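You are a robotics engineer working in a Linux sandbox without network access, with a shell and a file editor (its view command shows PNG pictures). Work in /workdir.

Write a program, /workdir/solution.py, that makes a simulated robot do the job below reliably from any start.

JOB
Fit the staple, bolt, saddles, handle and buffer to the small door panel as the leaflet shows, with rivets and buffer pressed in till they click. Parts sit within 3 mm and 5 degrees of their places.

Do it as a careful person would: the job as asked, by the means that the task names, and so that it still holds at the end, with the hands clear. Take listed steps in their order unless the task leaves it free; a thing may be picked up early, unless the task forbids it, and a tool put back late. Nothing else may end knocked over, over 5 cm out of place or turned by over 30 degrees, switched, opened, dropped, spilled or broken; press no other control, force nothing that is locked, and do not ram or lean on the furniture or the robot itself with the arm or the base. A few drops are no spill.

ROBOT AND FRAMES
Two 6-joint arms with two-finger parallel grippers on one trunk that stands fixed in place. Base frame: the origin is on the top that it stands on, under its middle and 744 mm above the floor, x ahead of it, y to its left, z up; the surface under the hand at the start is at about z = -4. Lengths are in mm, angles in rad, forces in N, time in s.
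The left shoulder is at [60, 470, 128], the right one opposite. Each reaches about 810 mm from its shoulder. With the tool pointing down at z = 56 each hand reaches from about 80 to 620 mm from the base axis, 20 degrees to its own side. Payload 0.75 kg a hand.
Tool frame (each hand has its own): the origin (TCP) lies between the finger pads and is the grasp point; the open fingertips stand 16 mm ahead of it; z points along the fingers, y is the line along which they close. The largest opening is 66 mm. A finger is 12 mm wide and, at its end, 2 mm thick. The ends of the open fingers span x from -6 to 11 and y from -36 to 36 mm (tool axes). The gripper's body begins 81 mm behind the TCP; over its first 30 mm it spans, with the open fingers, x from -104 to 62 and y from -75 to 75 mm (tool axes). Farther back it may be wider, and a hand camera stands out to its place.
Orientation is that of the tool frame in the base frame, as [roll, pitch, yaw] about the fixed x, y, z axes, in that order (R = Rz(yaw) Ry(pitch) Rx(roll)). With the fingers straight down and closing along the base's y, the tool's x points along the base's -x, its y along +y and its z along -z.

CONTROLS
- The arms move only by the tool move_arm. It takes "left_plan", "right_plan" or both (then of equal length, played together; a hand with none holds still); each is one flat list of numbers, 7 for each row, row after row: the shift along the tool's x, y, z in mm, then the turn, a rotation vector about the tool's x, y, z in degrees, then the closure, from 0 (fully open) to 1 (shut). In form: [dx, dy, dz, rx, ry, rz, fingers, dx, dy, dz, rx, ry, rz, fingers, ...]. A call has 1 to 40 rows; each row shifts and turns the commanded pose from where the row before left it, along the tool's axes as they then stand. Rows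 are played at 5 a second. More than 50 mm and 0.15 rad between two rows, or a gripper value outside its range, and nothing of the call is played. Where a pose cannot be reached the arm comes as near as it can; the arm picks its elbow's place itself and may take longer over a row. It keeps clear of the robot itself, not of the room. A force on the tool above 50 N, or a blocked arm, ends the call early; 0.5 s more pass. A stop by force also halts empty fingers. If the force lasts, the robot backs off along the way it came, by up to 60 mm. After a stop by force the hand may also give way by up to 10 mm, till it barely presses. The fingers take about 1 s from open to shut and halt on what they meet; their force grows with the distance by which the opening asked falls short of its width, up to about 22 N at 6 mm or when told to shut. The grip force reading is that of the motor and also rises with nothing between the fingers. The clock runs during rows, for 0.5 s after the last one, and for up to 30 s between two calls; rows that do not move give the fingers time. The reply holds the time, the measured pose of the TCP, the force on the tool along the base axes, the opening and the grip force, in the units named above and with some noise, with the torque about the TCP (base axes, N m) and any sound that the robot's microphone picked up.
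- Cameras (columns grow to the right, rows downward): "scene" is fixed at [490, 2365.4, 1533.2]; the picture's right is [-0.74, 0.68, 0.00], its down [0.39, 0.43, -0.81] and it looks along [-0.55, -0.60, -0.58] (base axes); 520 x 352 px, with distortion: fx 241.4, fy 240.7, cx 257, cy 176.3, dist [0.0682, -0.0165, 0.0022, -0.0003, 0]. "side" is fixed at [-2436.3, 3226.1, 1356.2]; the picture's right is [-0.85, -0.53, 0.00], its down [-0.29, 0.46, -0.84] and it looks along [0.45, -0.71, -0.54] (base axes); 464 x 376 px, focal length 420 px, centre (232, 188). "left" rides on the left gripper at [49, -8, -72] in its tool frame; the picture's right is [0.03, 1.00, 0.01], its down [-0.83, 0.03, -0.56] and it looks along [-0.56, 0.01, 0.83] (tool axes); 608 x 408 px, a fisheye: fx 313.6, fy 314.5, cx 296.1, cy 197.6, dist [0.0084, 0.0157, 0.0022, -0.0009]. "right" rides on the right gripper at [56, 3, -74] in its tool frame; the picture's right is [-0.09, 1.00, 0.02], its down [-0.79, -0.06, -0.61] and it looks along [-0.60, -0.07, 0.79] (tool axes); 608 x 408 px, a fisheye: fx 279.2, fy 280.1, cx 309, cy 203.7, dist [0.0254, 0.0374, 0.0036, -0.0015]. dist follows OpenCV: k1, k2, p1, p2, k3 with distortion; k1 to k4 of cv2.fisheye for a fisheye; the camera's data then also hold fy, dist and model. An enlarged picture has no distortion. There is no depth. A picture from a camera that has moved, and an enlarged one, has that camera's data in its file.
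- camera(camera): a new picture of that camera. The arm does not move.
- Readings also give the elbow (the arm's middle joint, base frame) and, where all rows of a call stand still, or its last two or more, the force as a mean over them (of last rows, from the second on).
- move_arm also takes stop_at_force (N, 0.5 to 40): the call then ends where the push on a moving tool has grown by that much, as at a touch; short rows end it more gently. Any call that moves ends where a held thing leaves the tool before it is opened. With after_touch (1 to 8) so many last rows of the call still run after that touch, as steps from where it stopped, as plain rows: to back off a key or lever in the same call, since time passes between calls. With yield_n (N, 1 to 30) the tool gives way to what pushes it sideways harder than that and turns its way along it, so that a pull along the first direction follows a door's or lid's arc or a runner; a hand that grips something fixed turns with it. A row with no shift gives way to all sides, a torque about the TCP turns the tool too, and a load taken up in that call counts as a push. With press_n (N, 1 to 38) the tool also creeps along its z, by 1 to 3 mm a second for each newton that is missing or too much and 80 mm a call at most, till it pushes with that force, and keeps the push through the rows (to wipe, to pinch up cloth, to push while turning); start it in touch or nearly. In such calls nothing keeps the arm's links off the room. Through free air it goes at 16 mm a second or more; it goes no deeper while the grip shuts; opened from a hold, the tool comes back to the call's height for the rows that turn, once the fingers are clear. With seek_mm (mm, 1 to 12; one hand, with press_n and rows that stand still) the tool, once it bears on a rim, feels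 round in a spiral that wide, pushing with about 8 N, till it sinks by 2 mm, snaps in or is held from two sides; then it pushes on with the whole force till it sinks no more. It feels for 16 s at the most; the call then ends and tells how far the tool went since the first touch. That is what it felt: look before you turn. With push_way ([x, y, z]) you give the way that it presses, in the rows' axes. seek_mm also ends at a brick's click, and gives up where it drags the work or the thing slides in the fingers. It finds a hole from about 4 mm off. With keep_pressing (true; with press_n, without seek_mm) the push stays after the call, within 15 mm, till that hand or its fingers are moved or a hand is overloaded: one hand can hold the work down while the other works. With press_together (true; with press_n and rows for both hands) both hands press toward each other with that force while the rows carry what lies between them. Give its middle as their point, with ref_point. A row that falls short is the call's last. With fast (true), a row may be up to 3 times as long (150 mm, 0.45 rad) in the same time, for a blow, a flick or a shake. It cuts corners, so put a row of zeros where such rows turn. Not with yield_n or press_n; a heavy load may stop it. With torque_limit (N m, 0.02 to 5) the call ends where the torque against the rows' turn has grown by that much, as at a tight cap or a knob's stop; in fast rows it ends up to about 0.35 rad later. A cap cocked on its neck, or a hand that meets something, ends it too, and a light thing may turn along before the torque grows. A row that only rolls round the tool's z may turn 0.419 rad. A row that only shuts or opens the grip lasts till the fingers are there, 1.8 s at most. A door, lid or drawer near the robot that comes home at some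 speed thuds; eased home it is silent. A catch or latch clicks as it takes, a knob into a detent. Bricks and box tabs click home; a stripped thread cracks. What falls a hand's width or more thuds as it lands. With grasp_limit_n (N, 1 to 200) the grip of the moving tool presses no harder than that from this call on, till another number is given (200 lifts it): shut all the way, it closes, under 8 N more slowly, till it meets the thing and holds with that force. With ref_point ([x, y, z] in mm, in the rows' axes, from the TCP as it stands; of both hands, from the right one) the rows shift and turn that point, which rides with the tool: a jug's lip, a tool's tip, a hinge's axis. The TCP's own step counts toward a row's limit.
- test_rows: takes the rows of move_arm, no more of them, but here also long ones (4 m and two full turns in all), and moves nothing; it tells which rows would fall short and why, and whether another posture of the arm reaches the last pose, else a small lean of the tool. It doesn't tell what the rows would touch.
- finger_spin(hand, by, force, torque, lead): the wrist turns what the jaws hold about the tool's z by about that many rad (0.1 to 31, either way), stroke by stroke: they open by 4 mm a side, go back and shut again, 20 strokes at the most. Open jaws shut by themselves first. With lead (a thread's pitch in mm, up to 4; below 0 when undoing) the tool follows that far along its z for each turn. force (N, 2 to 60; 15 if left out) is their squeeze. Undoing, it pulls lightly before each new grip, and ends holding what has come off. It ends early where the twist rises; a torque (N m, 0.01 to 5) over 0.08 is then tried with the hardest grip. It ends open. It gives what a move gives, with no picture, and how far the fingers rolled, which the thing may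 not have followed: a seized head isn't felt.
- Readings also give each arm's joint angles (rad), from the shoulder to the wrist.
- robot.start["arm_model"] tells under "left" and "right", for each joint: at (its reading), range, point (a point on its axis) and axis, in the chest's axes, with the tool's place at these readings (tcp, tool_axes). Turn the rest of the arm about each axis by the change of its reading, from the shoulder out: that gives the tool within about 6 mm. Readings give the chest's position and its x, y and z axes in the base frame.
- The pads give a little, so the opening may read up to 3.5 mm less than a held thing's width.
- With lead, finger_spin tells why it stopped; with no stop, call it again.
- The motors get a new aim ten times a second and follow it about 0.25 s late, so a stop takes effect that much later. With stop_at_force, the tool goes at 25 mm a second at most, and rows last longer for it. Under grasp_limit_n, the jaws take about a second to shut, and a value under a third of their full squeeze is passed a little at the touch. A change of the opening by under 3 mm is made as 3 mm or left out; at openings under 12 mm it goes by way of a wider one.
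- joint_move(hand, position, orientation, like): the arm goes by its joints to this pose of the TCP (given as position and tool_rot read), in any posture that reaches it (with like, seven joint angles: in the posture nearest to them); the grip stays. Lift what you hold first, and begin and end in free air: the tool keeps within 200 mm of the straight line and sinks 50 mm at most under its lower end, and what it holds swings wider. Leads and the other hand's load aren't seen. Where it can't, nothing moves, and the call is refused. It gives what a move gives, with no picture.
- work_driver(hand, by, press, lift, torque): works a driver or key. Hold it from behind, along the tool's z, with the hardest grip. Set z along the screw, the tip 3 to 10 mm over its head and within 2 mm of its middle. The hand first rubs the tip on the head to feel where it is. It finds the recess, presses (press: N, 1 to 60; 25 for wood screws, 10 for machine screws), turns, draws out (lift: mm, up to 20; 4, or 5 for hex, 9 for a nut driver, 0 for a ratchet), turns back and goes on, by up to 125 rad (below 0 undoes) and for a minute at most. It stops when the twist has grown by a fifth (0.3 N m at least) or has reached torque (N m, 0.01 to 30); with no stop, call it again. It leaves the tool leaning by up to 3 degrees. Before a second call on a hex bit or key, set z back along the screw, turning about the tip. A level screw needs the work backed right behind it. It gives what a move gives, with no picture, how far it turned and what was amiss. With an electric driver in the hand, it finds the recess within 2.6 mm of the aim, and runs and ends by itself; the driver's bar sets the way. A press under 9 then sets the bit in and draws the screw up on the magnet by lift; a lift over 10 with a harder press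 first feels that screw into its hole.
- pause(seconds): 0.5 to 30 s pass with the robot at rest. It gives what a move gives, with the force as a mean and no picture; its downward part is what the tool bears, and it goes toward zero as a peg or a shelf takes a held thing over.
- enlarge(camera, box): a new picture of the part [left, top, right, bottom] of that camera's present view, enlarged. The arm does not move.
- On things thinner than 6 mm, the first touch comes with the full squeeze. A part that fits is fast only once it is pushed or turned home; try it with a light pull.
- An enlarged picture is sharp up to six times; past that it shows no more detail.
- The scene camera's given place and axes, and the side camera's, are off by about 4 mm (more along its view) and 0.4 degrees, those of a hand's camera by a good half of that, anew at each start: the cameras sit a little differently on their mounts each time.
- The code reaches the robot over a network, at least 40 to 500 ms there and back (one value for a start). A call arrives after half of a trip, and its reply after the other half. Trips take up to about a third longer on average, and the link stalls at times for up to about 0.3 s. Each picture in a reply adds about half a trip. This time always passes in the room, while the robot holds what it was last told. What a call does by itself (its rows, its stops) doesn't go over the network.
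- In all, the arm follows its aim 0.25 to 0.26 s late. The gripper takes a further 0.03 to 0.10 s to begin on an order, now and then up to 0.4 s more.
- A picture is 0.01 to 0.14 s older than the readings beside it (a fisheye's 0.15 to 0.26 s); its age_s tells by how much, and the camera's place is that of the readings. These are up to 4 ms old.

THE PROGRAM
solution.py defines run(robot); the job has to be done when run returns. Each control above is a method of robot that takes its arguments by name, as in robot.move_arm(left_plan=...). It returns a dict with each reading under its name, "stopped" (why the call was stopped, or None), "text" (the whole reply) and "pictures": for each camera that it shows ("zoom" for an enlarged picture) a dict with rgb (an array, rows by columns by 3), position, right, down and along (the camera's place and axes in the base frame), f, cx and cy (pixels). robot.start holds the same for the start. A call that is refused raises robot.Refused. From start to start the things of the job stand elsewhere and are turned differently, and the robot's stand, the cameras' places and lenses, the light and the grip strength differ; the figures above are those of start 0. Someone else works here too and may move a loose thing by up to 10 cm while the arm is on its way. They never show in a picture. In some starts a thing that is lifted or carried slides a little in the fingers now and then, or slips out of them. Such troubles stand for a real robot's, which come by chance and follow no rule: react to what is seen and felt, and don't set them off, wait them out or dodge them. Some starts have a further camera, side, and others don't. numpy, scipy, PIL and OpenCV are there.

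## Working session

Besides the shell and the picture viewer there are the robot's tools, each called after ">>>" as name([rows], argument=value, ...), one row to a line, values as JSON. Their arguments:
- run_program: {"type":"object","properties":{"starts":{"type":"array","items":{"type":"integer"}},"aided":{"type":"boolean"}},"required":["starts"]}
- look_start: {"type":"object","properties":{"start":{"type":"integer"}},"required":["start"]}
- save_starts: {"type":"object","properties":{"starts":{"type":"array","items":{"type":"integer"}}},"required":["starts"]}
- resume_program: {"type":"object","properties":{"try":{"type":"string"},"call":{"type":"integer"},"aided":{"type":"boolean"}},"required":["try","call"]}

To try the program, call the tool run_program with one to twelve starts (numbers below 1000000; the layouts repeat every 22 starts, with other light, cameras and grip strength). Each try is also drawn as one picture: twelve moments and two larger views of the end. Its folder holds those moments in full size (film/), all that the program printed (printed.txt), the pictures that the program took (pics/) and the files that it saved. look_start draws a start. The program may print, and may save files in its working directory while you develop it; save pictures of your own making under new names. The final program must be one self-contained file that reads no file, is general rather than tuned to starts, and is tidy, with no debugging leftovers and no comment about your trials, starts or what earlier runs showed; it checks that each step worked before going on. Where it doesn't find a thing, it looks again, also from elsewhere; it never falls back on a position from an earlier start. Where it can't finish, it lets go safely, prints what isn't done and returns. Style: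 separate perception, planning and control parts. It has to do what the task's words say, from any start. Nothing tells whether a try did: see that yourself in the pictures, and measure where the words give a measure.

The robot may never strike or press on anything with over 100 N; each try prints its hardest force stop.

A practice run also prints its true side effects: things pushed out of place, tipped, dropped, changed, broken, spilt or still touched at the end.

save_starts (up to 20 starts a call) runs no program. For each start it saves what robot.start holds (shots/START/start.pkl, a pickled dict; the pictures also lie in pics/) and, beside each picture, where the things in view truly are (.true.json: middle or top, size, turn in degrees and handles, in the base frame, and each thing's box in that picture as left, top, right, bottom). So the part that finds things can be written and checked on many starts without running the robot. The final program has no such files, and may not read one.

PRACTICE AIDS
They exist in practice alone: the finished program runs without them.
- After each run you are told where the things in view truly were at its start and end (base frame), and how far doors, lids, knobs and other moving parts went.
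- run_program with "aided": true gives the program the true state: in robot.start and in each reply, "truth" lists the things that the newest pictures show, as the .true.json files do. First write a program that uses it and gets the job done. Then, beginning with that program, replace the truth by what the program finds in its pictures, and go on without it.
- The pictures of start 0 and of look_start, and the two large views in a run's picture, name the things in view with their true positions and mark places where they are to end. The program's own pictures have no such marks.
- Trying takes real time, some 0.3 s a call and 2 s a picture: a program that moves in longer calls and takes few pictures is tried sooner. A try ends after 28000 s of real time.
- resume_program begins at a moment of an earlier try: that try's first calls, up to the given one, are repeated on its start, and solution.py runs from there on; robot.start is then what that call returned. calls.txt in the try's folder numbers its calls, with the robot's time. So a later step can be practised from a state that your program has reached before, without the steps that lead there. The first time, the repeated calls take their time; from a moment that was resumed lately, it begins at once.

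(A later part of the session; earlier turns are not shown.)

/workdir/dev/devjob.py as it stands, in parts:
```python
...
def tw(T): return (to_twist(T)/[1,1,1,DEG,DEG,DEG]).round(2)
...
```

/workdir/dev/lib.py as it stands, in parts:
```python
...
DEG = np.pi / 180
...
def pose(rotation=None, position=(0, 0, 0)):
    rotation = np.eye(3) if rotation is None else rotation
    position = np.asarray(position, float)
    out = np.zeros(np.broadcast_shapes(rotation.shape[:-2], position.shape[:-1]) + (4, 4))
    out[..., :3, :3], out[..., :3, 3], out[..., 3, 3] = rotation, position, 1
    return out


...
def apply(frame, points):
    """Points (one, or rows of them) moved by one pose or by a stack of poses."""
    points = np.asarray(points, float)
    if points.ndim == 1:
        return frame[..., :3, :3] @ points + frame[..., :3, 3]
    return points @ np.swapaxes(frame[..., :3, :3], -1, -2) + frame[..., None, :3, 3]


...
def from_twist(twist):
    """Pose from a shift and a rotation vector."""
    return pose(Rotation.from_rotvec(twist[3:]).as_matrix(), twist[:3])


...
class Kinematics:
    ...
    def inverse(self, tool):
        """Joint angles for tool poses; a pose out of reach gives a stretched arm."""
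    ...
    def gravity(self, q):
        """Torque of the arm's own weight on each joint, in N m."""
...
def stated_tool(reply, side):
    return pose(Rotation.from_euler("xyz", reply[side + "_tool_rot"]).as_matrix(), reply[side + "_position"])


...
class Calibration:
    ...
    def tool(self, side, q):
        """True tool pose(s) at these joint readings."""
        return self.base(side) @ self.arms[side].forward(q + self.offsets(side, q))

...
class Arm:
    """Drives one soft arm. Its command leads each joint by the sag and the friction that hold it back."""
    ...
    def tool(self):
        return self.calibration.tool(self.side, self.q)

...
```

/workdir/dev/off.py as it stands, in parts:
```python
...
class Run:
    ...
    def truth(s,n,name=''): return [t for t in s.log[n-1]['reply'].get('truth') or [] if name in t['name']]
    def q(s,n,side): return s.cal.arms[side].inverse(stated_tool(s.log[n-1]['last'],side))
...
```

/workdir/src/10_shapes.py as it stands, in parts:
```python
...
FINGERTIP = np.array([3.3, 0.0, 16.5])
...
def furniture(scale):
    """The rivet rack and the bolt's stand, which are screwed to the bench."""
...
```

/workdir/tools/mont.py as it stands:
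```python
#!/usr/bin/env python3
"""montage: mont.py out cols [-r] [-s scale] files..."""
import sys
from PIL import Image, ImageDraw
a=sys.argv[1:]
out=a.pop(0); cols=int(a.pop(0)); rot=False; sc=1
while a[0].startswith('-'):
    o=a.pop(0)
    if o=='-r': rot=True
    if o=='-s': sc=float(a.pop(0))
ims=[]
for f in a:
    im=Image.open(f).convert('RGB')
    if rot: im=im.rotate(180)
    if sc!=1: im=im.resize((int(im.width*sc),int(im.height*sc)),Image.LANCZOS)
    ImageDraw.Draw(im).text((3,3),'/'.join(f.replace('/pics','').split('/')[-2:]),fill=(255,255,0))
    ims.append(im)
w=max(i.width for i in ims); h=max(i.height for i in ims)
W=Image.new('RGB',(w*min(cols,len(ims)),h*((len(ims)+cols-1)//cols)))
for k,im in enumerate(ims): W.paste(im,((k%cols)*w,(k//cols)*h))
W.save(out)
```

```bash
cd /workdir && cat src/40_bench.py; cat dev/off.py; cat dev/stats.py; cat tools/n.sh; cat dev/t_plan.py; ls runs; df -h /workdir | tail -1; nproc
```

```text
# ======================================================================================
# Perception: what stands and lies on the bench
# ======================================================================================

class Relief:
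    """Height of the obstacles over the bench, in cells of 1 mm, widened by three margins."""
    CORNER = np.array([-250, -700])
    MARGINS = (1, 4, 10)

    def __init__(self, level, pieces):
        heights = np.full((1400, 1100), level, np.float32)
        for piece in sorted(pieces, key=lambda piece: piece[:, 2].max()):
            hull = cv2.convexHull(np.round(16 * (piece[:, :2] - self.CORNER)).astype(np.int32))
            cv2.fillConvexPoly(heights, hull, piece[:, 2].max(), shift=4)
        self.maps = {margin: cv2.dilate(heights, disc(margin)) for margin in self.MARGINS}

    def height(self, points, margin):
        x, y = (np.clip(points[..., k] - self.CORNER[k] + 0.5, 0, size - 1).astype(np.int32)
                for k, size in enumerate((1100, 1400)))
        return self.maps[margin][y, x]

    def clearance(self, points, margin):
        """How far rows of points stay above everything within the margin."""
        return (points[..., 2] - self.height(points, margin)).min(-1)

    def hides(self, points, eye):
        slope = (eye - points) / np.maximum((eye - points)[..., 2:], 1.0)
        return self.clearance(points[..., None, :] + slope[..., None, :] * [[8], [16], [24]], 1) < 0


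class Bench:
    """The table with its fixed things, the loose parts and the parts that are in their seats."""

    def __init__(self, calibration):
        self.panel, self.scale, self.holes = calibration.panel, calibration.scale, calibration.holes
        self.level = self.panel[2, 3] - PANEL_TOP * self.scale
        self.kinds = catalogue(self.scale)
        self.shoulders = np.array([calibration.arms[side].shoulder for side in SIDES])
        self.overviews = [photo for photo, _, _ in calibration.sightings]
        self.furniture = {kind: None for kind in furniture(self.scale)}
        self.leaflet = None
        self.loose, self.fitted = [], {}
        self.wood = {side: self._table_colour(side) for side in SIDES}

    def _table_colour(self, side):
        around = block(np.arange(-300, 301, 8), np.arange(-280, 100, 8), -PANEL_TOP)
        around = apply(self.panel, self.scale * around[(abs(around[:, 0]) > 190) | (around[:, 1] < -175)])
        return np.median(np.vstack([photo.sample(photo.tone, photo.project(around[photo.shows(around)]))
                                    for photo in self.overviews if photo.side == side]), 0)

    def seat_pose(self, seat):
        return self.panel @ pose(turn(2, seat.yaw), self.scale * np.array(seat.position))

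    def find_seated(self, photos, seat):
        """The part that stands at or near a seat, if one shows there."""
        kind, frame = self.kinds[seat.name], self.seat_pose(seat)
        spread = (1, 1, 2, 0.02, 0.02, 0.01) if kind.is_pin else (2, 2, 1, 0.03, 0.03, 0.05)
        seen = max((refine(photos, kind.seated, shifted(frame, lift * UP), spread, slack)
                    for lift, slack in ((0, 0.6), (1, 1.5), (3, 1.5))), key=lambda seen: seen.support)
        sure = certainty(photos[0], seen, self.wood[photos[0].side]) > 0.5 if kind.is_pin else seen.support > 0.36
        say(' seated', seat.name, tw(invert(frame) @ seen.pose), round(kind.distance(seen.pose, frame), 2), round(seen.support, 2), round(certainty(photos[0], seen, self.wood[photos[0].side]), 2))  #DEV
        for k, photo in enumerate(photos): shot(photo, [seen], 'seated%d' % k)  #DEV
        return Sighting(kind, seen.pose, seen.support, seen.shown) if sure else None

    def missing(self):
        """The kinds of which fewer parts are known than the job needs."""
        known = [part.kind for part in self.loose + list(self.fitted.values())]
        return [kind for name, kind in self.kinds.items() if known.count(kind) < sum(s.name == name for s in SEATS)]

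    def on_panel(self, points, border=0):
        local = apply(invert(self.panel), points)[..., :2]
        low, high = self.scale * PANEL_IN_JIG[0][[0, -1], :2]
        return ((local > low + border) & (local < high - border)).all(-1)

    def ground(self, point):
        """The spot on the panel or the table under a point."""
        return np.append(point[:2], self.panel[2, 3] if self.on_panel(point) else self.level)

    def wall_gap(self, points):
        """How far points keep from where walls may be: beside the arms' feet and behind the leaflet."""
        local = (points - self.panel[:3, 3]) @ self.panel[:3, :2]
        right, left = apply(invert(self.panel), self.shoulders)[:, 0]
        front = 110 if self.leaflet is None else apply(invert(self.panel), self.leaflet[0][:3, 3])[1]
        return np.minimum(np.minimum(right + 105 - local[..., 0], local[..., 0] - left + 160), front + 180 - local[..., 1])

    def relief(self, without=None):
        pieces = [apply(self.panel, self.scale * piece) for piece in PANEL_IN_JIG]
        pieces += [ring(50, 80) - [50, 0, 0], ring(36, 900) - [50, 0, 0]]
        pieces += [ring(78, 70) + shoulder for shoulder in self.shoulders]
        frame, width = self.leaflet or (self.panel @ pose(None, self.scale * np.array([0, 100, -PANEL_TOP])), 700)
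        pieces += [apply(frame, block((-width / 2, width / 2), (depth, 0.48 * width), 1.4 * depth + 12))
                   for depth in np.arange(-2, 0.48 * width, 4)]
        for thing in self.loose + list(self.fitted.values()) + list(self.furniture.values()):
            if thing is not None and thing is not without:
                pieces += [apply(thing.pose, piece) for piece in thing.kind.pieces]
        return Relief(self.level, pieces)

    def landmarks(self, photo, point):
        """The fixed features of the panel that a photo shows round a point, as one shape."""
        solids = [lathe((2.2, 0), (0.6, 2.2)) + pip for pip in PANEL_PIPS]
        solids += [part.kind.solids[0] / self.scale + seat.position + 0.5 * UP for seat, part in self.fitted.items()
                   if part.kind.is_pin]
        covered = [apply(part.pose, rim.mean(0)) for part in self.fitted.values() for rim in part.kind.rims]
        rims = PANEL_MARKS + [ring(3.8 if hole == 8 else 2.8) + PANEL_HOLES[hole] for hole in range(9)
                              if all(norm(self.holes[hole] - spot) > 8 for spot in covered)]

        def shown(shapes):
            centres = apply(self.panel, self.scale * np.array([shape.mean(0) for shape in shapes]))
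            return list(itertools.compress(shapes, photo.shows(centres) & (norm(centres - point) < 130))) or shapes[:1]

        return Kind("landmarks", "steel", self.scale, [], shown(solids), rims=shown(rims))

    def drift(self, photo, point):
        """How far the panel round a point appears shifted in a photo, by the arm's remaining error."""
        marks = self.landmarks(photo, point)
        shifts = block(np.arange(-4, 4.1, 0.5), np.arange(-4, 4.1, 0.5), 0) @ photo.camera[:3, :3].T
        guesses = [guess for _, guess in best_guesses(photo, marks, self.panel[None], shifts, 0.7, 1)]
        seen = max((refine([photo], marks, guess, (1, 1, 1, 0.003, 0.003, 0.004), 0.8, self.panel, point)
                    for guess in guesses + [self.panel]), key=lambda seen: seen.support)
        MARKS.append(Sighting(marks, self.panel, seen.support, seen.shown))  #DEV
        return (apply(seen.pose @ invert(self.panel), point) - point) * (seen.support > 0.25)

    def find_furniture(self, photo):
        """Looks for the rack and the stand, which stand square to the panel."""
        spot = photo.cast(np.array(photo.rgb.shape[:2]) / 2, self.level)
        span = np.arange(-270, 271, 3.0)
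        shifts = block(span, span, 0)
        shifts = shifts[photo.shows(spot + shifts) & ~self.on_panel(spot + shifts, -40)]
        for kind, known in self.furniture.items():
            if not len(shifts) or (known and known.support * known.shown > 0.6):
                continue
            frames = kind.resting(self.panel[:3, :3] @ turn(2, np.arange(-4, 5, 2) * DEG), spot + shifts.mean(0))
            for _, guess in best_guesses(photo, kind, frames, shifts - shifts.mean(0), 3, 3):
                seen = refine([photo], kind, guess, (20, 20, 1, 0.005, 0.005, 0.05), 3)
                if seen.support > 0.55 and seen.support * seen.shown > (known.support * known.shown if known else 0.36):
                    self.furniture[kind] = known = seen

    def find_leaflet(self):
        """Finds the leaflet's lower edge: a long step from wood to paper beyond the panel."""
        along, away = np.arange(-440, 441, 5.0), np.arange(95, 330, 2.0)
        floor = shifted(self.panel, -PANEL_TOP * self.scale * UP)
        cells = apply(floor, block(along, away, 0))
        votes, views = np.zeros(len(cells)), np.zeros(len(cells))
        for photo in self.overviews:
            shown = photo.shows(cells) & ~self.on_panel(photo.cast(photo.project(cells), self.panel[2, 3]), -3)
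            pale = tint(photo.sample(photo.tone, photo.project(cells)), self.wood[photo.side])["steel"] > 0
            votes, views = votes + (shown & pale), views + shown
        paper = ((votes + 0.005) / (views + 0.01)).reshape(len(along), -1)
        best = 25
        for slant in np.arange(-9, 9.1, 0.5) * DEG:
            rows = np.arange(len(away)) + np.round(along * np.tan(slant) / 2).astype(int)[:, None]
            sheared = np.take_along_axis(paper, np.clip(rows, 0, len(away) - 1), 1)
            step = np.clip(2 * (sheared[:, 4:] - sheared[:, :-4]) - 1, 0, 1)
            row = step.sum(0).argmax()
            if step[:, row].sum() > best:
                best = step[:, row].sum()
                runs, count = ndimage.label(sheared[:, row + 3:row + 6].mean(1) > 0.35)
                run = along[runs == 1 + ndimage.sum(step[:, row], runs, range(1, count + 1)).argmax()]
                middle = (run.mean(), away[row + 2] + run.mean() * np.tan(slant), 0)
                self.leaflet = floor @ pose(turn(2, slant), middle), np.ptp(run) + 8

    def suspects(self, photo, thorough):
        """Rough sightings, in an overview, of parts that are not known yet."""
        relief, wood = self.relief(), self.wood[photo.side]
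        density = photo.density(photo.cast(np.array(photo.rgb.shape[:2]) / 2, self.level))
        found = []
        for colour, pixel in coloured_spots(photo, wood, np.clip(density, 0.8, 3)):
            spot = photo.cast(pixel, self.panel[2, 3] + 4) - 4 * UP
            if not self.on_panel(spot):
                spot = photo.cast(pixel, self.level + 4) - 4 * UP
            elif colour == "steel":
                continue
            if relief.height(spot, 1) > spot[2] + 40 or self.wall_gap(spot) < -20 or spot[0] < -90:
                continue
            known = found + self.loose + list(self.fitted.values())
            if any(covers(photo, part, pixel) for part in known if part.kind.colour == colour or not thorough):
                continue
            seen = self.identify(photo, [kind for kind in self.missing() if kind.colour == colour], spot, 0.4, thorough)
            if seen and seen.support > 0.36 and (thorough or relief.clearance(apply(seen.pose, seen.kind.points), 1) > -20):
                found.append(seen)
        return sorted(found + (self.strays(photo) if thorough else []), key=lambda seen: -seen.support)

    def strays(self, photo):
        """Rough sightings of missing steel parts on the panel, whose colour they share."""
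        kinds = [kind for kind in self.missing() if kind.colour == "steel"]
        spots = apply(self.panel, self.scale * block(np.arange(-130, 140, 52), np.arange(-110, 50, 50), 0))
        spots = spots[photo.shows(spots)]
        for part in self.loose + list(self.fitted.values()):
            if part.kind in kinds:
                photo = photo.without(part.kind.pieces, part.pose, 2)
        sightings = [self.identify(photo, [kind], spot, 32 / kind.radius, True) for kind in kinds for spot in spots]
        return sorted((seen for seen in sightings if seen and seen.shown > 0.5), key=lambda seen: -seen.support)[:1]

    def identify(self, photo, kinds, spot, stray, thorough=False):
        """The best fitting part of these kinds that lies near a spot, if any is likely."""
        sightings = [refine([photo], kind, guess, lying_spread(kind), 0.5 + kind.radius / 30)
                     for kind in kinds for face in kind.faces[:None if thorough else 1]
                     for score, guess in guess_lying(photo, kind, face, spot, 7 + stray * kind.radius)
                     if score > (0.45 if thorough else 0.55)]
        sightings = [seen for seen in sightings if certainty(photo, seen, self.wood[photo.side]) > 0.52]
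        return max(sightings, key=lambda seen: seen.support + 0.2 * (seen.kind.name == "bolt"), default=None)

    def find_again(self, photo, part):
        """A loose part in a close photo, if it is still about where it was."""
        kind, step = part.kind, np.clip(part.kind.radius / 25, 1.0, 2.0)
        span = np.arange(-8, 8.1) * step
        guesses = [guess for _, guess in best_guesses(photo, kind, part.pose[None], block(span, span, 0), step, 1)]
        sightings = [refine([photo], kind, guess, (20, 20, 0.3, 0.015, 0.015, 0.5), 0.5 + kind.radius / 30)
                     for guess in guesses + [part.pose]]
        sightings = [seen for seen in sightings if certainty(photo, seen, self.wood[photo.side]) > 0.52]
        anew = self.identify(photo, [kind], self.ground(part.middle), 15 / kind.radius)
        seen = max(sightings + [anew] * bool(anew), key=lambda seen: seen.support - 0.05 * (seen is anew), default=None)
        return seen if seen and seen.support > max(0.36, 0.55 * part.support) and seen.shown > 0.3 else None

    def lies_plainly(self, seen):
        """Whether a part is clearly seen to lie on its usual face on the bare table or panel."""
        kind = seen.kind
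        under = self.relief(seen).height(apply(seen.pose, kind.probes), 1).max()
        return (seen.support > 0.55 and under < self.ground(seen.middle)[2] + 1
                and abs(angle_between(seen.pose[:3, 2], UP) - angle_between(kind.lying[:, 2], UP)) < 4 * DEG)

    def grounded(self, seen, eye):
        """The part moved along the line of sight till it touches the table or panel, if it nearly does."""
        gap = apply(seen.pose, seen.kind.points)[:, 2].min() - self.ground(seen.middle)[2]
        ray = seen.middle - eye
        frame = shifted(seen.pose, -gap * (gap < 3) * ray / ray[2])
        return Sighting(seen.kind, seen.kind.rolled_level(frame), seen.support, seen.shown)


def covers(photo, part, pixel):
    """Whether a part appears at a pixel, or within a few mm of it."""
    near = 4 * photo.density(part.middle)
    if norm(photo.project(part.middle) - pixel) > (1 + part.kind.radius / 3) * near:
        return False
    return photo.sample(photo.cover(part.kind.pieces, part.pose), pixel + lathe((near / 2, 0), (near, 0))[:, :2]).any()
"""offline access to a run that has checkpoints"""
import sys,glob,time; sys.path.insert(0,'/workdir/dev')
import lib
exec(open('/workdir/dev/devjob.py').read(),lib.__dict__)
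from data import *
from lib import restore,tw
class Run:
    def __init__(s,r,k):
        s.path='/workdir/runs/%03d_start%d'%(r,k); s.L,s.Z=load(s.path); s.log=s.L['log']
        s.cks=sorted(int(re.findall(r'job(\d+)',f)[0]) for f in glob.glob(s.path+'/job*.pkl')); s.cal=s.job(9999).calibration if s.cks else None
    def job(s,n): return restore(s.path+'/job%d.pkl'%max([c for c in s.cks if c<=n] or s.cks[:1]))
    def __getitem__(s,n):
        e=[e for e in s.Z if e['n']==n][0]; cal=s.cal
        side=e['args']['camera']; pic=dict(e['pic'],rgb=rgb(e))
        q=cal.arms[side].inverse(stated_camera(pic)@invert(cal.mounts[side]))
        p=Photo(pic,side,q,e['last'][side+'_width'],cal); p.e=e; return p
    def truth(s,n,name=''): return [t for t in s.log[n-1]['reply'].get('truth') or [] if name in t['name']]
    def q(s,n,side): return s.cal.arms[side].inverse(stated_tool(s.log[n-1]['last'],side))
    def notes(s,pat): return [(int(l[1:l.index(']')]),l[l.index(']')+1:].strip()) for l in open(s.path+'/notes.txt') if l[0]=='[' and re.search(pat,l)]
def nums(l): return [float(x) for x in re.findall(r'-?\d+\.?\d*(?:e-?\d+)?',l)]
import sys; sys.path.insert(0,'/workdir/dev')
from off import *
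import collections
r=int(sys.argv[1]); S=collections.defaultdict(list)
for k in sorted(int(d.split('start')[1]) for d in glob.glob('/workdir/runs/%03d_start*'%r)):
    N=[(int(l[1:l.index(']')]),l[l.index(']')+1:].strip()) for l in open('/workdir/runs/%03d_start%d/notes.txt'%(r,k)) if l[0]=='[']; kind=None
    for i,(n,l) in enumerate(N):
        v=nums(l); w=l.split()
        if w[0]=='move': kind=w[1][:3]+('' if w[4]=='True' else '-'); first=True
        if w[0]=='pick': S['pick sup '+kind[:3]].append((v[4],k,n))
        if w[0]=='at': S['grip z '+kind[:3]].append((v[2],k,n)); S['grip xy'].append((norm(np.array(v[:2])),k,n))
        if w[0]=='held': S['held sup '+kind[:3]].append((v[6],k,n)); S['held rot '+kind].append((v[4],k,n))
        if w[0]=='down' and v[3]<0 and (kind[:3] not in('buf',) or v[3]==-1): S['down z '+kind].append((v[2],k,n))
        if w[0]=='down' and v[3]>0: S['stage1'].append((v[2]-v[3],k,n))
        if w[0]=='down': S['down xy '+kind].append((norm(np.array(v[:2])),k,n))
        if w[0]=='settle': S['settle n'].append((v[0],k,n)); S['settle xy'].append((norm(np.array(v[1:3])),k,n))
        if w[0]=='press': S['press F'].append((v[1],k,n)); S['press xy'].append((norm(np.array(v[2:4])),k,n))
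        if w[0]=='seated': S['seat d '+w[1][:3]].append((v[6],k,n)); S['seat sup '+w[1][:3]].append((v[7],k,n))
        if w[0]=='drift': S['drift'].append((norm(np.array(v[:3])),k,n)); S['drift sup'].append((v[3],k,n))
for a in sorted(S):
    if sys.argv[2:] and not re.search(sys.argv[2],a): continue
    x=sorted(S[a]); v=[t[0] for t in x]; f=lambda t:'%.2f@%d:%d'%t
    print('%-14s n=%-3d'%(a,len(v)),np.percentile(v,[10,50,90]),'lo',*map(f,x[:2]),*(['hi',*map(f,x[-3:])] if 'sup' not in a else []))
#!/bin/bash
# n.sh run start from to [pattern to drop]
awk -F'[][]' -v a=$3 -v b=$4 '$2+0>=a && $2+0<=b' /workdir/runs/$1_start$2/notes.txt | grep -vE "${5:-settle|checkpoint|drift}" | sed 's/  */ /g; s/\[ /[/g; s/ \]/]/g' | cut -c1-150
import sys,time; sys.path.insert(0,'/workdir/dev')
from data import *
def offline_bench(k):
    L,cal,P=photos(survey_run(k)); P=[p for p in P if p.tag!='leaflet']
    cal.sightings=[(p,0,0) for p in P if p.tag!='survey']; B=Bench(cal); B.overviews=P; f='/workdir/dev/bench%d.pkl'%k
    B.find_leaflet()
    F,best=pickle.load(open(f,'rb'))
    for kind,T in zip(B.furniture,F): B.furniture[kind]=None if T is None else Sighting(kind,T,1,1)
    B.loose=[Sighting(B.kinds[n],T,1,1) for _,n,T in best]; B.loose=[B.grounded(s,s.middle+300*UP) for s in B.loose]
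    return cal,B
if __name__=='__main__':
  for k in map(int,sys.argv[1:]):
    cal,B=offline_bench(k); print(k,[x.name for x in B.missing()],end=' '); t0=time.time()
    job=Job.__new__(Job); job.calibration,job.bench,job.failed=cal,B,[]
    for seat in SEATS:
        o=seat.name[:3]+':'
        for it in range(4):
            try: m=job.choose(seat)
            except Setback as e: o+='FAIL%s'%job.hint; m=None; break
            part=m.part; pl=job.planner(part)
            tl=lambda T:np.arccos(min(1,-(T@m.grip.tool)[2,2]))/DEG
            o+='%s%.0f(%d,%d)'%(m.side[0],m.cost,tl(part.pose),tl(m.target))
            try: o+='.'*(len(pl.route(m.side,*cal.joints(m.side,shifted(np.array([part.pose,m.target])@m.grip.tool,40*UP)),m.grip.width,apply(invert(m.grip.tool),part.kind.probes)))>3)
            except Setback: o+='NOROUTE'
            part.pose=m.target
            if m.final: break
            o+='>'
        print(o,end=' ')
        if m: B.loose.remove(part)
        B.fitted[seat]=Sighting(B.kinds[seat.name],B.seat_pose(seat),1,1)
    print('%.0fs'%(time.time()-t0))
002_start0
003_start0
004_start0
004_start1
005_start0
006_start0
007_start0
008_start1
008_start10
008_start11
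008_start2
008_start3
008_start4
008_start5
008_start6
008_start7
008_start8
008_start9
009_start1
010_start1
012_start10
012_start11
012_start5
013_start2
014_start2
015_start2
016_start2
017_start2
018_start2
019_start2
020_start2
021_start2
022_start2
023_start2
024_start0
024_start1
024_start10
024_start11
024_start2
024_start3
024_start4
024_start5
024_start6
024_start7
024_start8
024_start9
/dev/vda        252G  4.4G   77G   6% /
2
```

```bash
cd /workdir && grep -n -B4 -A2 "press [0-9]* 4[3-9]" runs/024_start4/notes.txt | sed 's/  */ /g' | cut -c1-140 | head -40; echo; tools/n.sh 024 7 470 640 | head -70
```

```text
198-[333] press 5 5.5 [-0.43 0.77 1.37] 1
199-[335] checkpoint wall 612
200-[339] settle 1 [-0.22 0.73 -0.78]
201-[340] !! snap None
202:[359] press 95 44.8 [0.01 1.56 1.34] 0
203-[361] checkpoint wall 706
204-[368] settle 3 [ 0.45 -0.45 -0.44]
--
268-[471] seated rivet [0.87 0.34 2.16 0.78 0. 0.02] 2.42 0.77 0.96
269-[471] checkpoint wall 900
270-[476] settle 1 [ 0.33 0.09 -0.19]
271-[477] !! snap None
272:[493] press 80 44.3 [ 0.88 -0.15 1.5 ] 0
273-[495] checkpoint wall 987
274-[499] settle 1 [ 0.4 -0.29 0.4 ]
275-[500] !! snap None
276:[517] press 85 47.4 [-0.62 -0.45 1.56] 0
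277-[519] checkpoint wall 1062
278-[519] move buffer 13 right False 8.5 [ 503.72 -206.39 -1.05] grip 24 to [ 500.94 -381.64 -1.05]

[473] held [0.2 0.18 0.91 -0.04 0.35 0.2] 0.75 7.5
[479] down [1.01 0.09 0.32] -2 2.1 [-0.24, 1.08, 7.3]
[483] seated handle [0.77 -0.3 0.37 0.04 0.14 -0.01] 1.01 0.78 1.03
[483] move rivet 11 right False 9.1 [125.36 -326.65 -1.7] grip 22 to [142.79 44.83 -0.59]
[486] pick moved [-0.99 -0.61 -0.1] 1.2 0.47 1.0 0.6
[496] at grip [4.27 -1.29 1.07] [0.63, -1.14, 10.86]
[497] shut 8.8 10.3 [4.06 -0.88 0.97]
[500] held [-0.6 0.03 -0.51 0.02 0.03 -0.03] 0.81 8.8
[504] move rivet 11 left True 3.1 [140. 40. -1.72] grip 4 to [352.15 63.23 28.17]
[507] SETBACK the rivet is no longer where it was
[509] overview 0 left ['rivet']
[510] suspect rivet [189.39 45.98 4.5] 0.58 ('rivet', (0.77), (1.0), False_)
[515] examined rivet [184.01 39.2 -2.4] tilt 79 gap -0.7 0.56 0.81
[515] move rivet 11 right False 8.5 [328.96 -402.84 -1.72] grip 20 to [142.79 44.83 -0.59]
[517] pick moved [-0.53 -0.19 0.54] 0.8 0.58 1.0 0.69
[527] at grip [-9.75 -1.1 0.01] [-5.08, -1.27, 34.75]
[528] shut 2.4 10.3 [-9.14 -1.05 0.]
[529] SETBACK the grip on the rivet failed
[532] overview 0 right ['rivet']
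[533] suspect rivet [308.14 -386.96 -1.75] 0.64 ('rivet', (0.55), (1.0), False_)
[534] suspect rivet [564.84 -301.6 -1.69] 0.51 ('rivet', (0.37), (1.0), False_)
[535] suspect rivet [321.29 -371.83 -1.75] 0.48 None
[536] suspect rivet [556.37 -265.84 -1.73] 0.48 None
[540] examined rivet [308.18 -386.93 -1.04] tilt 79 gap 0.7 0.78 1.0
[540] move rivet 11 left False 13.5 [184.18 39.22 -1.74] grip 9 to [421.44 205.39 -0.59]
[543] pick moved [0.21 -0.12 0.26] 0.4 0.72 0.9 0.56
[547] at grip [2.26 -0.67 2.31] [-1.04, 0.22, 5.43]
[548] shut 3.7 4.7 [0.81 -0.22 0.46]
[551] held [3.09 -0.08 -1.52 0.12 32.15 -0.04] 0.68 3.7
[555] move rivet 11 left True 2.8 [420. 200. -1.72] grip 4 to [352.15 63.23 28.17]
[557] pick moved [4.66 2.07 0.3] 6.7 0.71 1.0 0.56
[561] at grip [0.61 0.01 -0.04] [-1.19, 1.21, 3.92]
[562] shut 8.8 10.3 [1.16 0.21 -0.05]
[566] held [0.34 -0.14 -0.49 0.3 0.27 -0.01] 0.79 8.8
[571] down [0.62 -0.33 4.54] 4.9 11.9 [0.06, -0.47, 0.9]
[572] down [0.64 -0.58 0.64] -1 11.9 [2.4, -0.58, 5.68]
[576] seated rivet [0.24 1.13 1.75 -0.15 -0.52 -0.02] 2.13 0.72 0.83
[576] SETBACK no rivet that can be gripped is in sight
[580] overview 0 right ['rivet']
[581] suspect rivet [307.83 -386.8 -1.73] 0.67 ('rivet', (0.57), (1.0), False_)
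[582] suspect rivet [322.83 -373.98 -1.71] 0.51 None
[586] examined rivet [308.31 -386.59 -1.54] tilt 80 gap 0.1 0.76 0.99
[586] SETBACK no rivet that can be gripped is in sight
[588] overview 0 right ['rivet']
[589] suspect rivet [308.14 -386.4 -1.71] 0.68 ('rivet', (0.67), (1.0), False_)
[590] suspect rivet [572.57 -309.23 -1.73] 0.46 None
[594] examined rivet [308.4 -386.66 -1.19] tilt 79 gap 0.5 0.78 0.99
[594] SETBACK no rivet that can be gripped is in sight
[596] overview 0 right ['rivet']
[597] suspect rivet [308.06 -386.7 -1.72] 0.66 ('rivet', (0.7), (1.0), False_)
[598] suspect rivet [224.86 -168.99 26.24] 0.56 None
[599] suspect rivet [317.87 -378.91 4.48] 0.54 None
[600] suspect rivet [572.49 -309.44 -1.72] 0.43 None
[604] examined rivet [308.38 -386.65 -1.6] tilt 80 gap 0.0 0.77 0.99
[604] SETBACK no rivet that can be gripped is in sight
[606] overview 0 right ['rivet']
[607] suspect rivet [308.27 -386.54 -1.73] 0.67 ('rivet', (0.69), (1.0), False_)
[611] examined rivet [308.44 -386.68 -1.54] tilt 79 gap 0.1 0.78 1.0
[611] SETBACK no rivet that can be gripped is in sight
[611] END gave up
```

```bash
cd /workdir && cat > /tmp/a.py <<'E'
import sys; sys.path.insert(0,'/workdir/dev')
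from off import *
for k in (0,2,6,10):
    R=Run(24,k)
    for n,e in enumerate(R.log):
        ks=[x for x in e['reply'] if 'reach' in x]
        if ks:
            side=ks[0].split()[0]
            print(k,n+1,e.get('name'),ks,e['reply'][ks[0]],e['reply'][side+'_position'],e['reply'][side+'_tool_rot'])
E
OMP_NUM_THREADS=1 python3 /tmp/a.py | cut -c1-420
```

```text
0 113 move_arm ['right hand out of reach, approached as far as the arm can'] row 5 (row 5: the arm would meet the robot's body; short by 3.0 mm and 0.0 rad) [121.2, -67.2, 18.6] [3.124, -0.54, -0.998]
2 301 move_arm ['right hand out of reach, approached as far as the arm can'] row 2 (row 2: the arm would meet the robot's body; short by 4.0 mm and 0.0 rad) [146.9, -298.8, 25.8] [-3.082, -0.501, 2.222]
2 309 move_arm ['right hand out of reach, approached as far as the arm can'] row 2 (row 2: the arm would meet the robot's body; short by 3.0 mm and 0.0 rad) [147.1, -298.5, 25.2] [-3.082, -0.501, 2.222]
6 100 move_arm ['right hand out of reach, approached as far as the arm can'] row 1 (row 1: the arm would meet the robot's body; short by 8.0 mm and 0.017 rad) [81.2, -114.4, 6.7] [3.133, -0.637, -0.047]
6 687 move_arm ['left hand out of reach, approached as far as the arm can'] row 7 (row 7: the arm would meet the robot's body; short by 3.0 mm and 0.0 rad) [91.0, 4.1, 21.2] [3.101, -0.002, 1.049]
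10 420 move_arm ['left hand out of reach, approached as far as the arm can'] row 8 (row 8: the arm would meet the robot's body; short by 12.0 mm and 0.087 rad) [191.2, 385.3, 84.6] [-3.026, -0.354, 1.499]
10 602 move_arm ['left hand out of reach, approached as far as the arm can'] row 2 (row 2: the arm would meet the robot's body; short by 3.0 mm and 0.017 rad) [97.9, 8.3, 30.7] [-3.114, -0.396, 1.501]
10 603 move_arm ['left hand out of reach, approached as far as the arm can'] row 2 (row 2: the arm would meet the robot's body; short by 3.0 mm and 0.017 rad) [97.9, 8.3, 30.7] [-3.114, -0.396, 1.501]
10 605 move_arm ['left hand out of reach, approached as far as the arm can'] row 2 (row 2: the arm would meet the robot's body; short by 3.0 mm and 0.017 rad) [97.9, 8.3, 30.6] [-3.114, -0.396, 1.499]
10 607 move_arm ['left hand out of reach, approached as far as the arm can'] row 5 (row 5: the arm would meet the robot's body; short by 3.0 mm and 0.017 rad) [99.2, 6.7, 29.1] [-3.121, -0.389, 1.499]
```

```bash
cd /workdir && cat > /tmp/a.py <<'E'
import sys; sys.path.insert(0,'/workdir/dev')
from off import *
R=Run(24,7)
for n in list(range(487,498))+list(range(516,530)):
    e=R.log[n-1]; r=e['reply']
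    if 'right_position' in r: print(n,r['right_position'],r.get('right_mean force'),R.q(n,'right').round(2),r['right_width'],apply(R.cal.tool('right',R.q(n,'right')),FINGERTIP).round(1))
print([ (t['name'],t.get('middle')) for t in R.truth(517)])
job=R.job(516); print(job.bench.scale,[ (k.name,tw(v.pose)) for k,v in job.bench.furniture.items()])
E
OMP_NUM_THREADS=1 python3 /tmp/a.py | cut -c1-420; ls runs/024_start7/v05[14]*; python3 tools/mont.py /tmp/m.jpg 3 -s 0.7 runs/024_start7/v0517_pick.jpg runs/024_start7/v0540_exam0.jpg runs/024_start7/v0540_exam1.jpg
```

```text
487 [133.4, -334.0, 44.1] [-0.09, 0.01, 0.93] [ 0.92 -0.3   2.58  0.14  1.09 -2.45] 21.8 [ 128.3 -325.3   30.2]
488 [132.5, -334.0, 32.7] [0.02, -0.03, 0.84] [ 0.92 -0.27  2.6   0.15  1.03 -2.48] 21.8 [ 127.7 -325.4   18.6]
489 [132.3, -334.3, 31.6] [0.35, 0.22, 0.77] [ 0.92 -0.26  2.6   0.14  1.03 -2.48] 21.8 [ 127.5 -325.7   17.5]
490 [131.5, -335.0, 29.9] [0.41, 0.0, 1.21] [ 0.93 -0.26  2.61  0.14  1.02 -2.48] 21.8 [ 126.7 -326.5   15.7]
491 [131.4, -335.9, 29.2] [0.39, -0.12, 1.15] [ 0.93 -0.26  2.61  0.14  1.02 -2.49] 21.8 [ 126.6 -327.5   15. ]
492 [131.6, -335.4, 30.8] [0.84, 0.94, -0.19] [ 0.94 -0.28  2.62  0.13  1.01 -2.49] 21.8 [ 127.  -326.9   16.6]
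493 [129.2, -338.3, 26.9] [0.69, -0.06, 1.22] [ 0.94 -0.26  2.62  0.13  1.01 -2.49] 21.8 [ 124.3 -330.1   12.6]
494 [128.5, -338.1, 26.4] [-0.15, 0.03, 0.94] [ 0.95 -0.26  2.62  0.13  1.01 -2.49] 21.8 [ 123.5 -330.    12.1]
495 [125.6, -334.7, 28.8] [1.01, 1.17, -0.34] [ 0.95 -0.28  2.63  0.15  1.   -2.5 ] 21.8 [ 120.8 -326.    14.8]
496 [125.1, -338.8, 11.2] [0.63, -1.14, 10.86] [ 0.95 -0.21  2.65  0.15  0.93 -2.53] 21.8 [ 120.6 -330.7   -3.3]
497 [124.9, -338.4, 11.1] [1.0, -1.66, 18.68] [ 0.95 -0.21  2.65  0.15  0.93 -2.53] 8.8 [ 120.4 -330.3   -3.4]
516 [316.1, -438.3, 46.8] [2.07, 0.5, -0.48] [ 0.16 -0.11  2.35 -0.06  0.92  1.77] 22.4 [ 319.3 -429.7   31. ]
518 [324.9, -427.0, 41.3] [-1.88, -0.17, 0.37] [ 0.19 -0.08  2.34 -0.05  0.87  1.74] 22.4 [ 328.3 -418.8   25.6]
519 [328.4, -424.8, 33.1] [-0.43, -0.38, 0.55] [ 0.19 -0.05  2.35 -0.05  0.83  1.73] 22.4 [ 332.  -416.9   17.4]
520 [322.9, -425.6, 31.9] [-1.27, -0.48, 0.19] [ 0.2  -0.05  2.35 -0.05  0.86  1.76] 22.4 [ 326.  -417.5   16.1]
521 [327.6, -423.9, 30.3] [-1.44, -0.34, 0.1] [ 0.2  -0.04  2.34 -0.06  0.83  1.72] 22.4 [ 330.8 -416.1   14.5]
522 [324.6, -424.2, 30.3] [-0.76, -0.51, 0.26] [ 0.2  -0.04  2.35 -0.06  0.85  1.75] 22.4 [ 327.6 -416.2   14.4]
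523 [327.4, -423.3, 29.8] [-1.24, -0.36, 0.43] [ 0.2  -0.04  2.34 -0.06  0.83  1.73] 22.4 [ 330.6 -415.5   14. ]
524 [324.6, -422.3, 28.6] [-1.51, -0.61, 0.42] [ 0.21 -0.03  2.34 -0.06  0.85  1.74] 22.4 [ 327.4 -414.3   12.7]
525 [327.0, -419.4, 26.7] [-1.57, -0.26, 0.28] [ 0.22 -0.03  2.34 -0.06  0.83  1.74] 22.4 [ 329.9 -411.7   10.8]
526 [324.6, -416.2, 26.7] [-1.4, -0.49, -0.17] [ 0.22 -0.02  2.34 -0.04  0.84  1.73] 22.4 [ 327.4 -408.    11. ]
527 [316.4, -418.8, 10.7] [-5.08, -1.27, 34.75] [ 0.22 -0.    2.39 -0.05  0.77  1.73] 20.7 [ 319.2 -411.2   -5.2]
528 [317.0, -418.7, 10.7] [-1.51, -0.63, 32.88] [ 0.22 -0.    2.39 -0.05  0.77  1.73] 2.4 [ 319.8 -411.2   -5.2]
529 [323.6, -417.6, 11.1] [8.16, 0.68, 20.25] [ 0.22 -0.    2.38 -0.05  0.74  1.72] 19.7 [ 327.  -410.4   -4.7]
[('wide-footed staple', None), ('heavy hasp bolt', None), ('bolt saddle', None), ('bolt saddle', None), ('pull handle', None), ('brass rivet', None), ('brass rivet', None), ('brass rivet', None), ('brass rivet', None), ('brass rivet', None), ('brass rivet', None), ('brass rivet', None), ('brass rivet', None), ('rubber buffer', None), ('small door panel', None), ('hinge carton', None)]
0.932669957001753 [('rack', array([ 289.73, -310.36,   -6.32,   -0.1 ,   -0.1 ,  -85.91])), ('stand', array([373.25, 293.76,  -3.54,   0.05,  -0.17, -85.62]))]
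runs/024_start7/v0510_study.jpg
runs/024_start7/v0515_exam0.jpg
runs/024_start7/v0515_exam1.jpg
runs/024_start7/v0517_pick.jpg
runs/024_start7/v0540_exam0.jpg
runs/024_start7/v0540_exam1.jpg
runs/024_start7/v0543_pick.jpg
```

View /tmp/m.jpg

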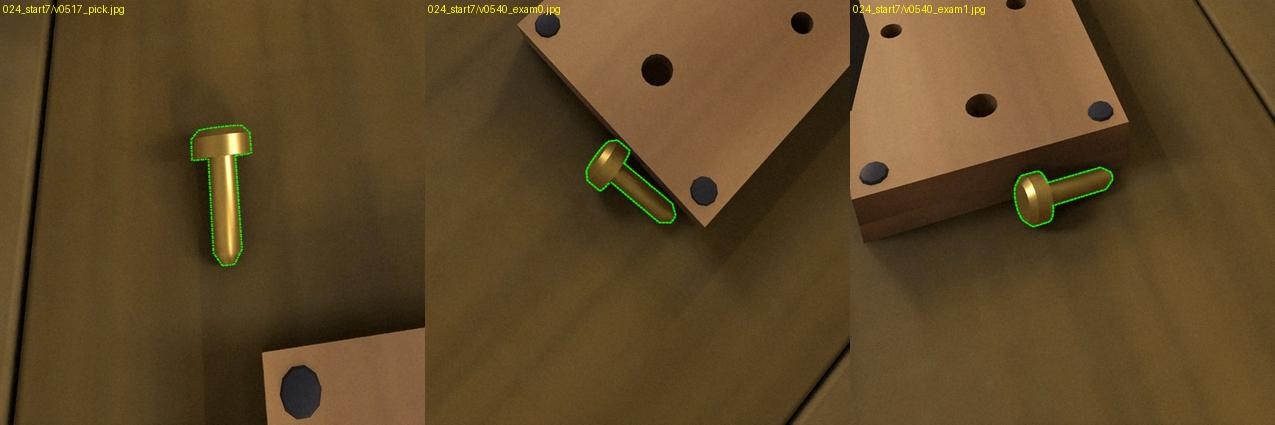

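```bash
cd /workdir && cat > /tmp/a.py <<'E'
import sys; sys.path.insert(0,'/workdir/dev')
from off import *
R=Run(24,7)
for c in R.cks[::2]:
    j=R.job(c)
    print(c,*[ (np.round(1000*a.lag.mean(0)).astype(int),np.round(500*(a.lag[1]-a.lag[0])).astype(int)) for a in j.arms.values()])
print(set(k for e in R.log for k in e['reply']))
for k in range(12):
    j=Run(24,k).job(9999)
    print(k,*[ (np.round(1000*a.lag.mean(0)).astype(int),np.round(500*(a.lag[1]-a.lag[0])).astype(int)) for a in j.arms.values()])
E
OMP_NUM_THREADS=1 python3 /tmp/a.py | sed 's/array//g; s/  */ /g' | cut -c1-520
```

```text
35 (([ 0, 0, -1, 1, 0, 1]), ([ 1, 11, 3, 2, 0, 4])) (([-1, 0, 2, 1, 0, -2]), ([ 2, 13, 7, 3, 3, 4]))
103 (([ 0, 0, 0, 1, -1, 2]), ([ 2, 11, 6, 2, 2, 2])) (([-2, -1, 2, 1, 0, -2]), ([3, 9, 5, 3, 2, 2]))
142 (([ 0, 0, 0, 2, -1, -2]), ([ 2, 10, 5, -2, 1, -2])) (([-2, -1, 2, 1, 0, -2]), ([3, 9, 5, 3, 2, 2]))
162 (([ 0, 0, 1, 0, -2, -1]), ([ 2, 12, 5, 1, 2, 1])) (([-2, -1, 2, 1, 0, -2]), ([3, 9, 5, 3, 2, 2]))
178 (([ 0, 1, 1, 1, -1, -1]), ([ 2, 11, 5, 1, 3, 1])) (([ 0, -1, -1, 1, 0, 1]), ([ 2, 11, 8, 2, 4, 3]))
192 (([ 0, 1, 1, 1, -1, -1]), ([ 2, 11, 5, 1, 3, 1])) (([-1, -2, 1, 2, -3, -2]), ([ 2, 10, 7, 2, 4, 1]))
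214 (([ 0, 1, 1, 1, -1, -1]), ([ 2, 12, 4, 1, 3, 2])) (([-1, 3, 0, 2, 1, -2]), ([ 2, 13, 6, 3, 1, 3]))
227 (([ 1, 8, 5, -3, -2, 1]), ([ 1, 12, 4, -1, 1, 3])) (([-1, 3, 0, 2, 1, -2]), ([ 2, 13, 6, 3, 1, 3]))
254 (([ 1, 12, 7, -6, -3, 4]), ([ 1, 12, 4, 3, 3, 4])) (([-1, 3, 0, 2, 1, -2]), ([ 2, 13, 6, 3, 1, 3]))
297 (([ 0, 8, 8, -11, -1, 5]), ([ 2, 15, 6, 4, 3, 3])) (([-1, 3, 0, 2, 1, -2]), ([ 2, 13, 6, 3, 1, 3]))
347 (([ 0, 14, 5, -1, 1, 1]), ([ 2, 15, 4, 2, 2, 2])) (([-1, 3, 0, 2, 1, -2]), ([ 2, 13, 6, 3, 1, 3]))
386 (([ 3, 2, 3, -20, 0, 16]), ([ 3, 13, 5, 6, 3, 5])) (([-1, 3, 0, 2, 1, -2]), ([ 2, 13, 6, 3, 1, 3]))
425 (([ 1, 12, 6, -10, 2, 4]), ([ 3, 16, 5, 4, 2, 2])) (([-1, 3, 0, 2, 1, -2]), ([ 2, 13, 6, 3, 1, 3]))
448 (([ 2, 11, 9, -9, -1, 5]), ([ 2, 13, 4, 3, 1, 2])) (([-1, 3, 0, 2, 1, -2]), ([ 2, 13, 6, 3, 1, 3]))
483 (([ 3, 10, 8, -12, -2, 8]), ([-1, 14, 2, 1, 0, 1])) (([ 5, -5, 5, 2, -2, 2]), ([ 4, 10, 10, 2, 5, 3]))
507 (([ 31, 15, 28, -24, -24, -18]), ([22, 6, 19, 5, 18, 22])) (([ 4, -7, 7, 3, -1, 0]), ([ 6, 10, 8, 3, 5, 2]))
529 (([ 53, 29, 21, -33, -30, -22]), ([36, 16, 26, 13, 4, 7])) (([ 4, -6, 6, 2, -1, 0]), ([7, 9, 8, 3, 5, 4]))
555 (([ 58, 32, 20, -34, -28, -29]), ([38, 14, 24, 8, 8, 7])) (([ 5, -4, 6, 3, -2, 3]), ([ 3, 11, 5, 2, 2, 3]))
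586 (([ 61, 30, 20, -33, -28, -32]), ([36, 8, 22, 5, 8, 2])) (([ 3, -6, 10, 1, -3, -4]), ([ 4, 11, 9, 2, 3, 7]))
604 (([ 66, 28, 18, -30, -30, -33]), ([32, 6, 20, 3, 5, -3])) (([ 3, -6, 10, 1, -3, -4]), ([ 4, 11, 9, 2, 3, 7]))
{'text', '7.43 times; it has an f, cx and cy of its own', '6.98 times; it has an f, cx and cy of its own', '7.18 times; it has an f, cx and cy of its own', '2.05 times; it has an f, cx and cy of its own', 'left_position', '2.52 times; it has an f, cx and cy of its own', '3.77 times; it has an f, cx and cy of its own', '4.94 times; it has an f, cx and cy of its own', '2.39 times; it has an f, cx and cy of its own', '7.27 times; it has an f, cx and cy of its own', '3.76 times; it has an f, cx and cy of its own', '1.6
0 (([ 1, 0, 0, -2, -2, 1]), ([1, 9, 9, 1, 5, 2])) (([-3, 1, -1, 2, 2, -2]), ([ 3, 12, 10, 4, 2, 3]))
1 (([ 3, 7, 8, 2, -5, 4]), ([ 2, 14, 8, 0, 4, 2])) (([ 3, -8, 9, 2, -3, -1]), ([ 6, 13, 5, 2, 2, 4]))
2 (([-1, 7, 6, 4, -2, 0]), ([ 2, 13, 6, 0, 2, 4])) (([ 0, -1, 1, 1, -1, 1]), ([ 4, 14, 5, 3, 2, 3]))
3 (([ 0, 1, -1, -1, -1, 1]), ([ 2, 12, 6, 2, 2, 2])) (([ 1, 1, -1, -1, 0, 2]), ([ 1, 12, 6, 3, 2, 3]))
4 (([-1, 0, -1, 1, 0, -1]), ([ 2, 14, 7, 2, 3, 2])) (([-2, 1, -3, 2, 2, 0]), ([ 2, 12, 7, 2, 2, 2]))
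5 (([ 7, -8, 9, 5, -1, 3]), ([ 4, 11, 7, 1, 4, 2])) (([ 1, 6, 6, -9, -4, 2]), ([ 0, 15, 7, 1, 3, 2]))
6 (([ 3, 13, 5, -2, -5, 4]), ([ 1, 10, 4, 1, 1, 2])) (([-3, -7, 6, -1, -4, 5]), ([ 4, 16, 6, 2, 2, 1]))
7 (([ 69, 29, 17, -31, -31, -32]), ([31, 6, 19, 3, 5, -2])) (([ 3, -6, 10, 1, -3, -4]), ([ 4, 11, 9, 2, 3, 7]))
8 (([ 1, -2, 2, 1, -3, 0]), ([ 3, 11, 7, 0, 4, 2])) (([-1, 2, -1, 1, -1, 0]), ([ 0, 11, 9, 3, 1, 5]))
9 (([-1, -1, 1, 0, 0, 0]), ([ 2, 10, 4, 1, 2, 2])) (([1, 1, 0, 1, 1, 2]), ([ 2, 11, 6, -1, 2, 2]))
10 (([ 2, -2, 0, -3, 0, 3]), ([ 2, 12, 4, 1, 0, 4])) (([ 7, 7, 5, -9, -2, 4]), ([ 5, 13, 4, 7, 2, 5]))
11 (([ 2, 4, 5, -9, -6, 0]), ([ 2, 15, 7, 8, 3, 2])) (([-2, -1, 3, 1, -1, -3]), ([ 3, 13, 10, 2, 5, 4]))
```

```bash
cd /workdir && cat > dev/t_cmd.py <<'E'
import sys; sys.path.insert(0,'/workdir/dev')
from off import *
def track(R,side):
    kin=R.cal.arms[side]; cmd=None; out=[]
    for n,e in enumerate(R.log,1):
        a=e['args']
        if 'orientation' in a and a['hand']==side: cmd=pose(Rotation.from_euler('xyz',a['orientation']).as_matrix(),a['position'])
        elif side+'_plan' in a and cmd is not None:
            rows=np.reshape(a[side+'_plan'],(-1,7))
            for r in rows: cmd=cmd@from_twist(np.append(r[:3],r[3:6]*DEG))
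            q=kin.inverse(stated_tool(e['reply'],side)); lead=kin.inverse(cmd)-(q-Arm.GIVE*kin.gravity(q))
            out.append((n,len(rows),lead,q,e['reply'],cmd))
    return out
if __name__=='__main__':
    r,k,side,a,b=sys.argv[1:]; R=Run(int(r),int(k))
    for n,m,lead,q,rep,cmd in track(R,side):
        if int(a)<=n<=int(b): print(n,m,np.round(1000*lead).astype(int),rep[side+'_position'],(cmd[:3,3]-rep[side+'_position']).round(1),rep.get(side+'_mean force'),rep[side+'_width'],rep.get('heard') or '')
E
OMP_NUM_THREADS=1 python3 dev/t_cmd.py 24 7 right 208 232 | sed 's/  */ /g'; tools/n.sh 024 7 208 232 checkpoint
```

```text
209 5 [-3 17 2 0 1 -7] [110.9, 10.1, 38.3] [1.6 1.5 2.4] [0.12, 0.16, 1.21] 42.2 
210 5 [ 0 11 7 0 -5 0] [112.2, 9.4, 25.0] [0.4 2. 4. ] [0.27, -1.46, 0.57] 42.2 
211 7 [ 2 13 10 -1 -10 2] [111.4, 9.8, 11.9] [-0.7 1.8 2.4] [0.16, 0.03, 1.11] 42.2 
212 2 [ 0 12 9 2 -9 -3] [110.9, 9.6, 11.4] [-0.2 2. 2.9] [0.37, 0.38, 2.77] 27.5 
213 6 [ 1 -29 -6 2 3 -2] [111.3, 7.6, 41.4] [-0.5 6.9 27.1] None 27.5 
214 36 [ -472 -24 39 4 56 -4260] [124.1, 21.7, 71.1] [206.6 -97.8 11.9] None 0.0 
215 2 [ -472 -24 40 3 56 -4259] [124.1, 21.9, 71.4] [206.6 -98. 11.6] [0.08, -1.01, -0.2] 0.0 
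216 10 [ -499 103 -218 -348 187 -4372] [69.4, 45.0, 233.0] [ 299.9 -105.8 28. ] [0.08, 0.87, -1.23] 66.0 
219 10 [ 312 -192 301 -448 122 -3466] [251.9, -34.7, 215.5] [-72.7 -74.7 3.9] [1.95, 3.59, 1.02] 66.0 
221 10 [ 1082 -108 289 -1357 140 -2430] [313.4, -86.8, 178.9] [-208.7 -18.2 -16.6] [0.42, 0.09, 0.88] 66.0 
223 12 [ -247 -399 644 -340 -199 -4060] [162.8, 41.4, 231.3] [ 133.8 -161.1 6.7] [-0.77, -3.2, -1.1] 66.0 
226 29 [-512 33 -89 16 50 1973] [104.7, 11.5, 55.8] [236.9 -67.9 20.6] [0.44, 4.08, -0.48] 42.2 
228 10 [-364 99 -181 407 44 2235] [155.7, -42.9, 234.6] [90.1 -3. 12.5] [0.09, 0.76, -0.95] 66.0 
[208] pick moved [2.38 2.7 0.08] 4.0 0.77 0.98 0.68
[210] settle 1 [0.79 -0.03 -0.62]
[211] at grip [0.13 0.44 1.29] [0.16, 0.03, 1.11]
[212] shut 27.5 28.0 [-0.34 0.21 0.75]
[214] !! None stopped in row 3 (right hand): the held thing left the tool; the commanded pose is now the measured one
[214] SETBACK the right arm stopped in row 3 (right hand): the held thing left the tool; the commanded pose is now the measured one
[217] overview 0 right ['bolt']
[218] suspect bolt [246.03 -11.71 22.24] 0.43 ('bolt', (0.54), (0.91), False_)
[222] examined bolt [213.16 -21.48 61.43] tilt 85 gap 26.1 0.48 0.16
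[224] overview 1 right ['bolt']
[225] suspect bolt [121.27 0.68 0.56] 0.72 ('bolt', (0.68), (1.0), True_)
[225] move bolt 3 right True 0.8 [121.05 0.79 0.35] grip 8 to [344.37 -71.09 28.12]
[227] SETBACK the bolt is no longer where it was
[229] overview 0 right ['bolt']
[230] suspect bolt [95.65 -76.53 -1.52] 0.73 ('bolt', (0.65), (1.0), False_)
[231] suspect bolt [28.28 -61.13 1.87] 0.54 ('bolt', (0.53), (0.82), False_)
[232] suspect bolt [237.69 -41.52 45.25] 0.35 None
```

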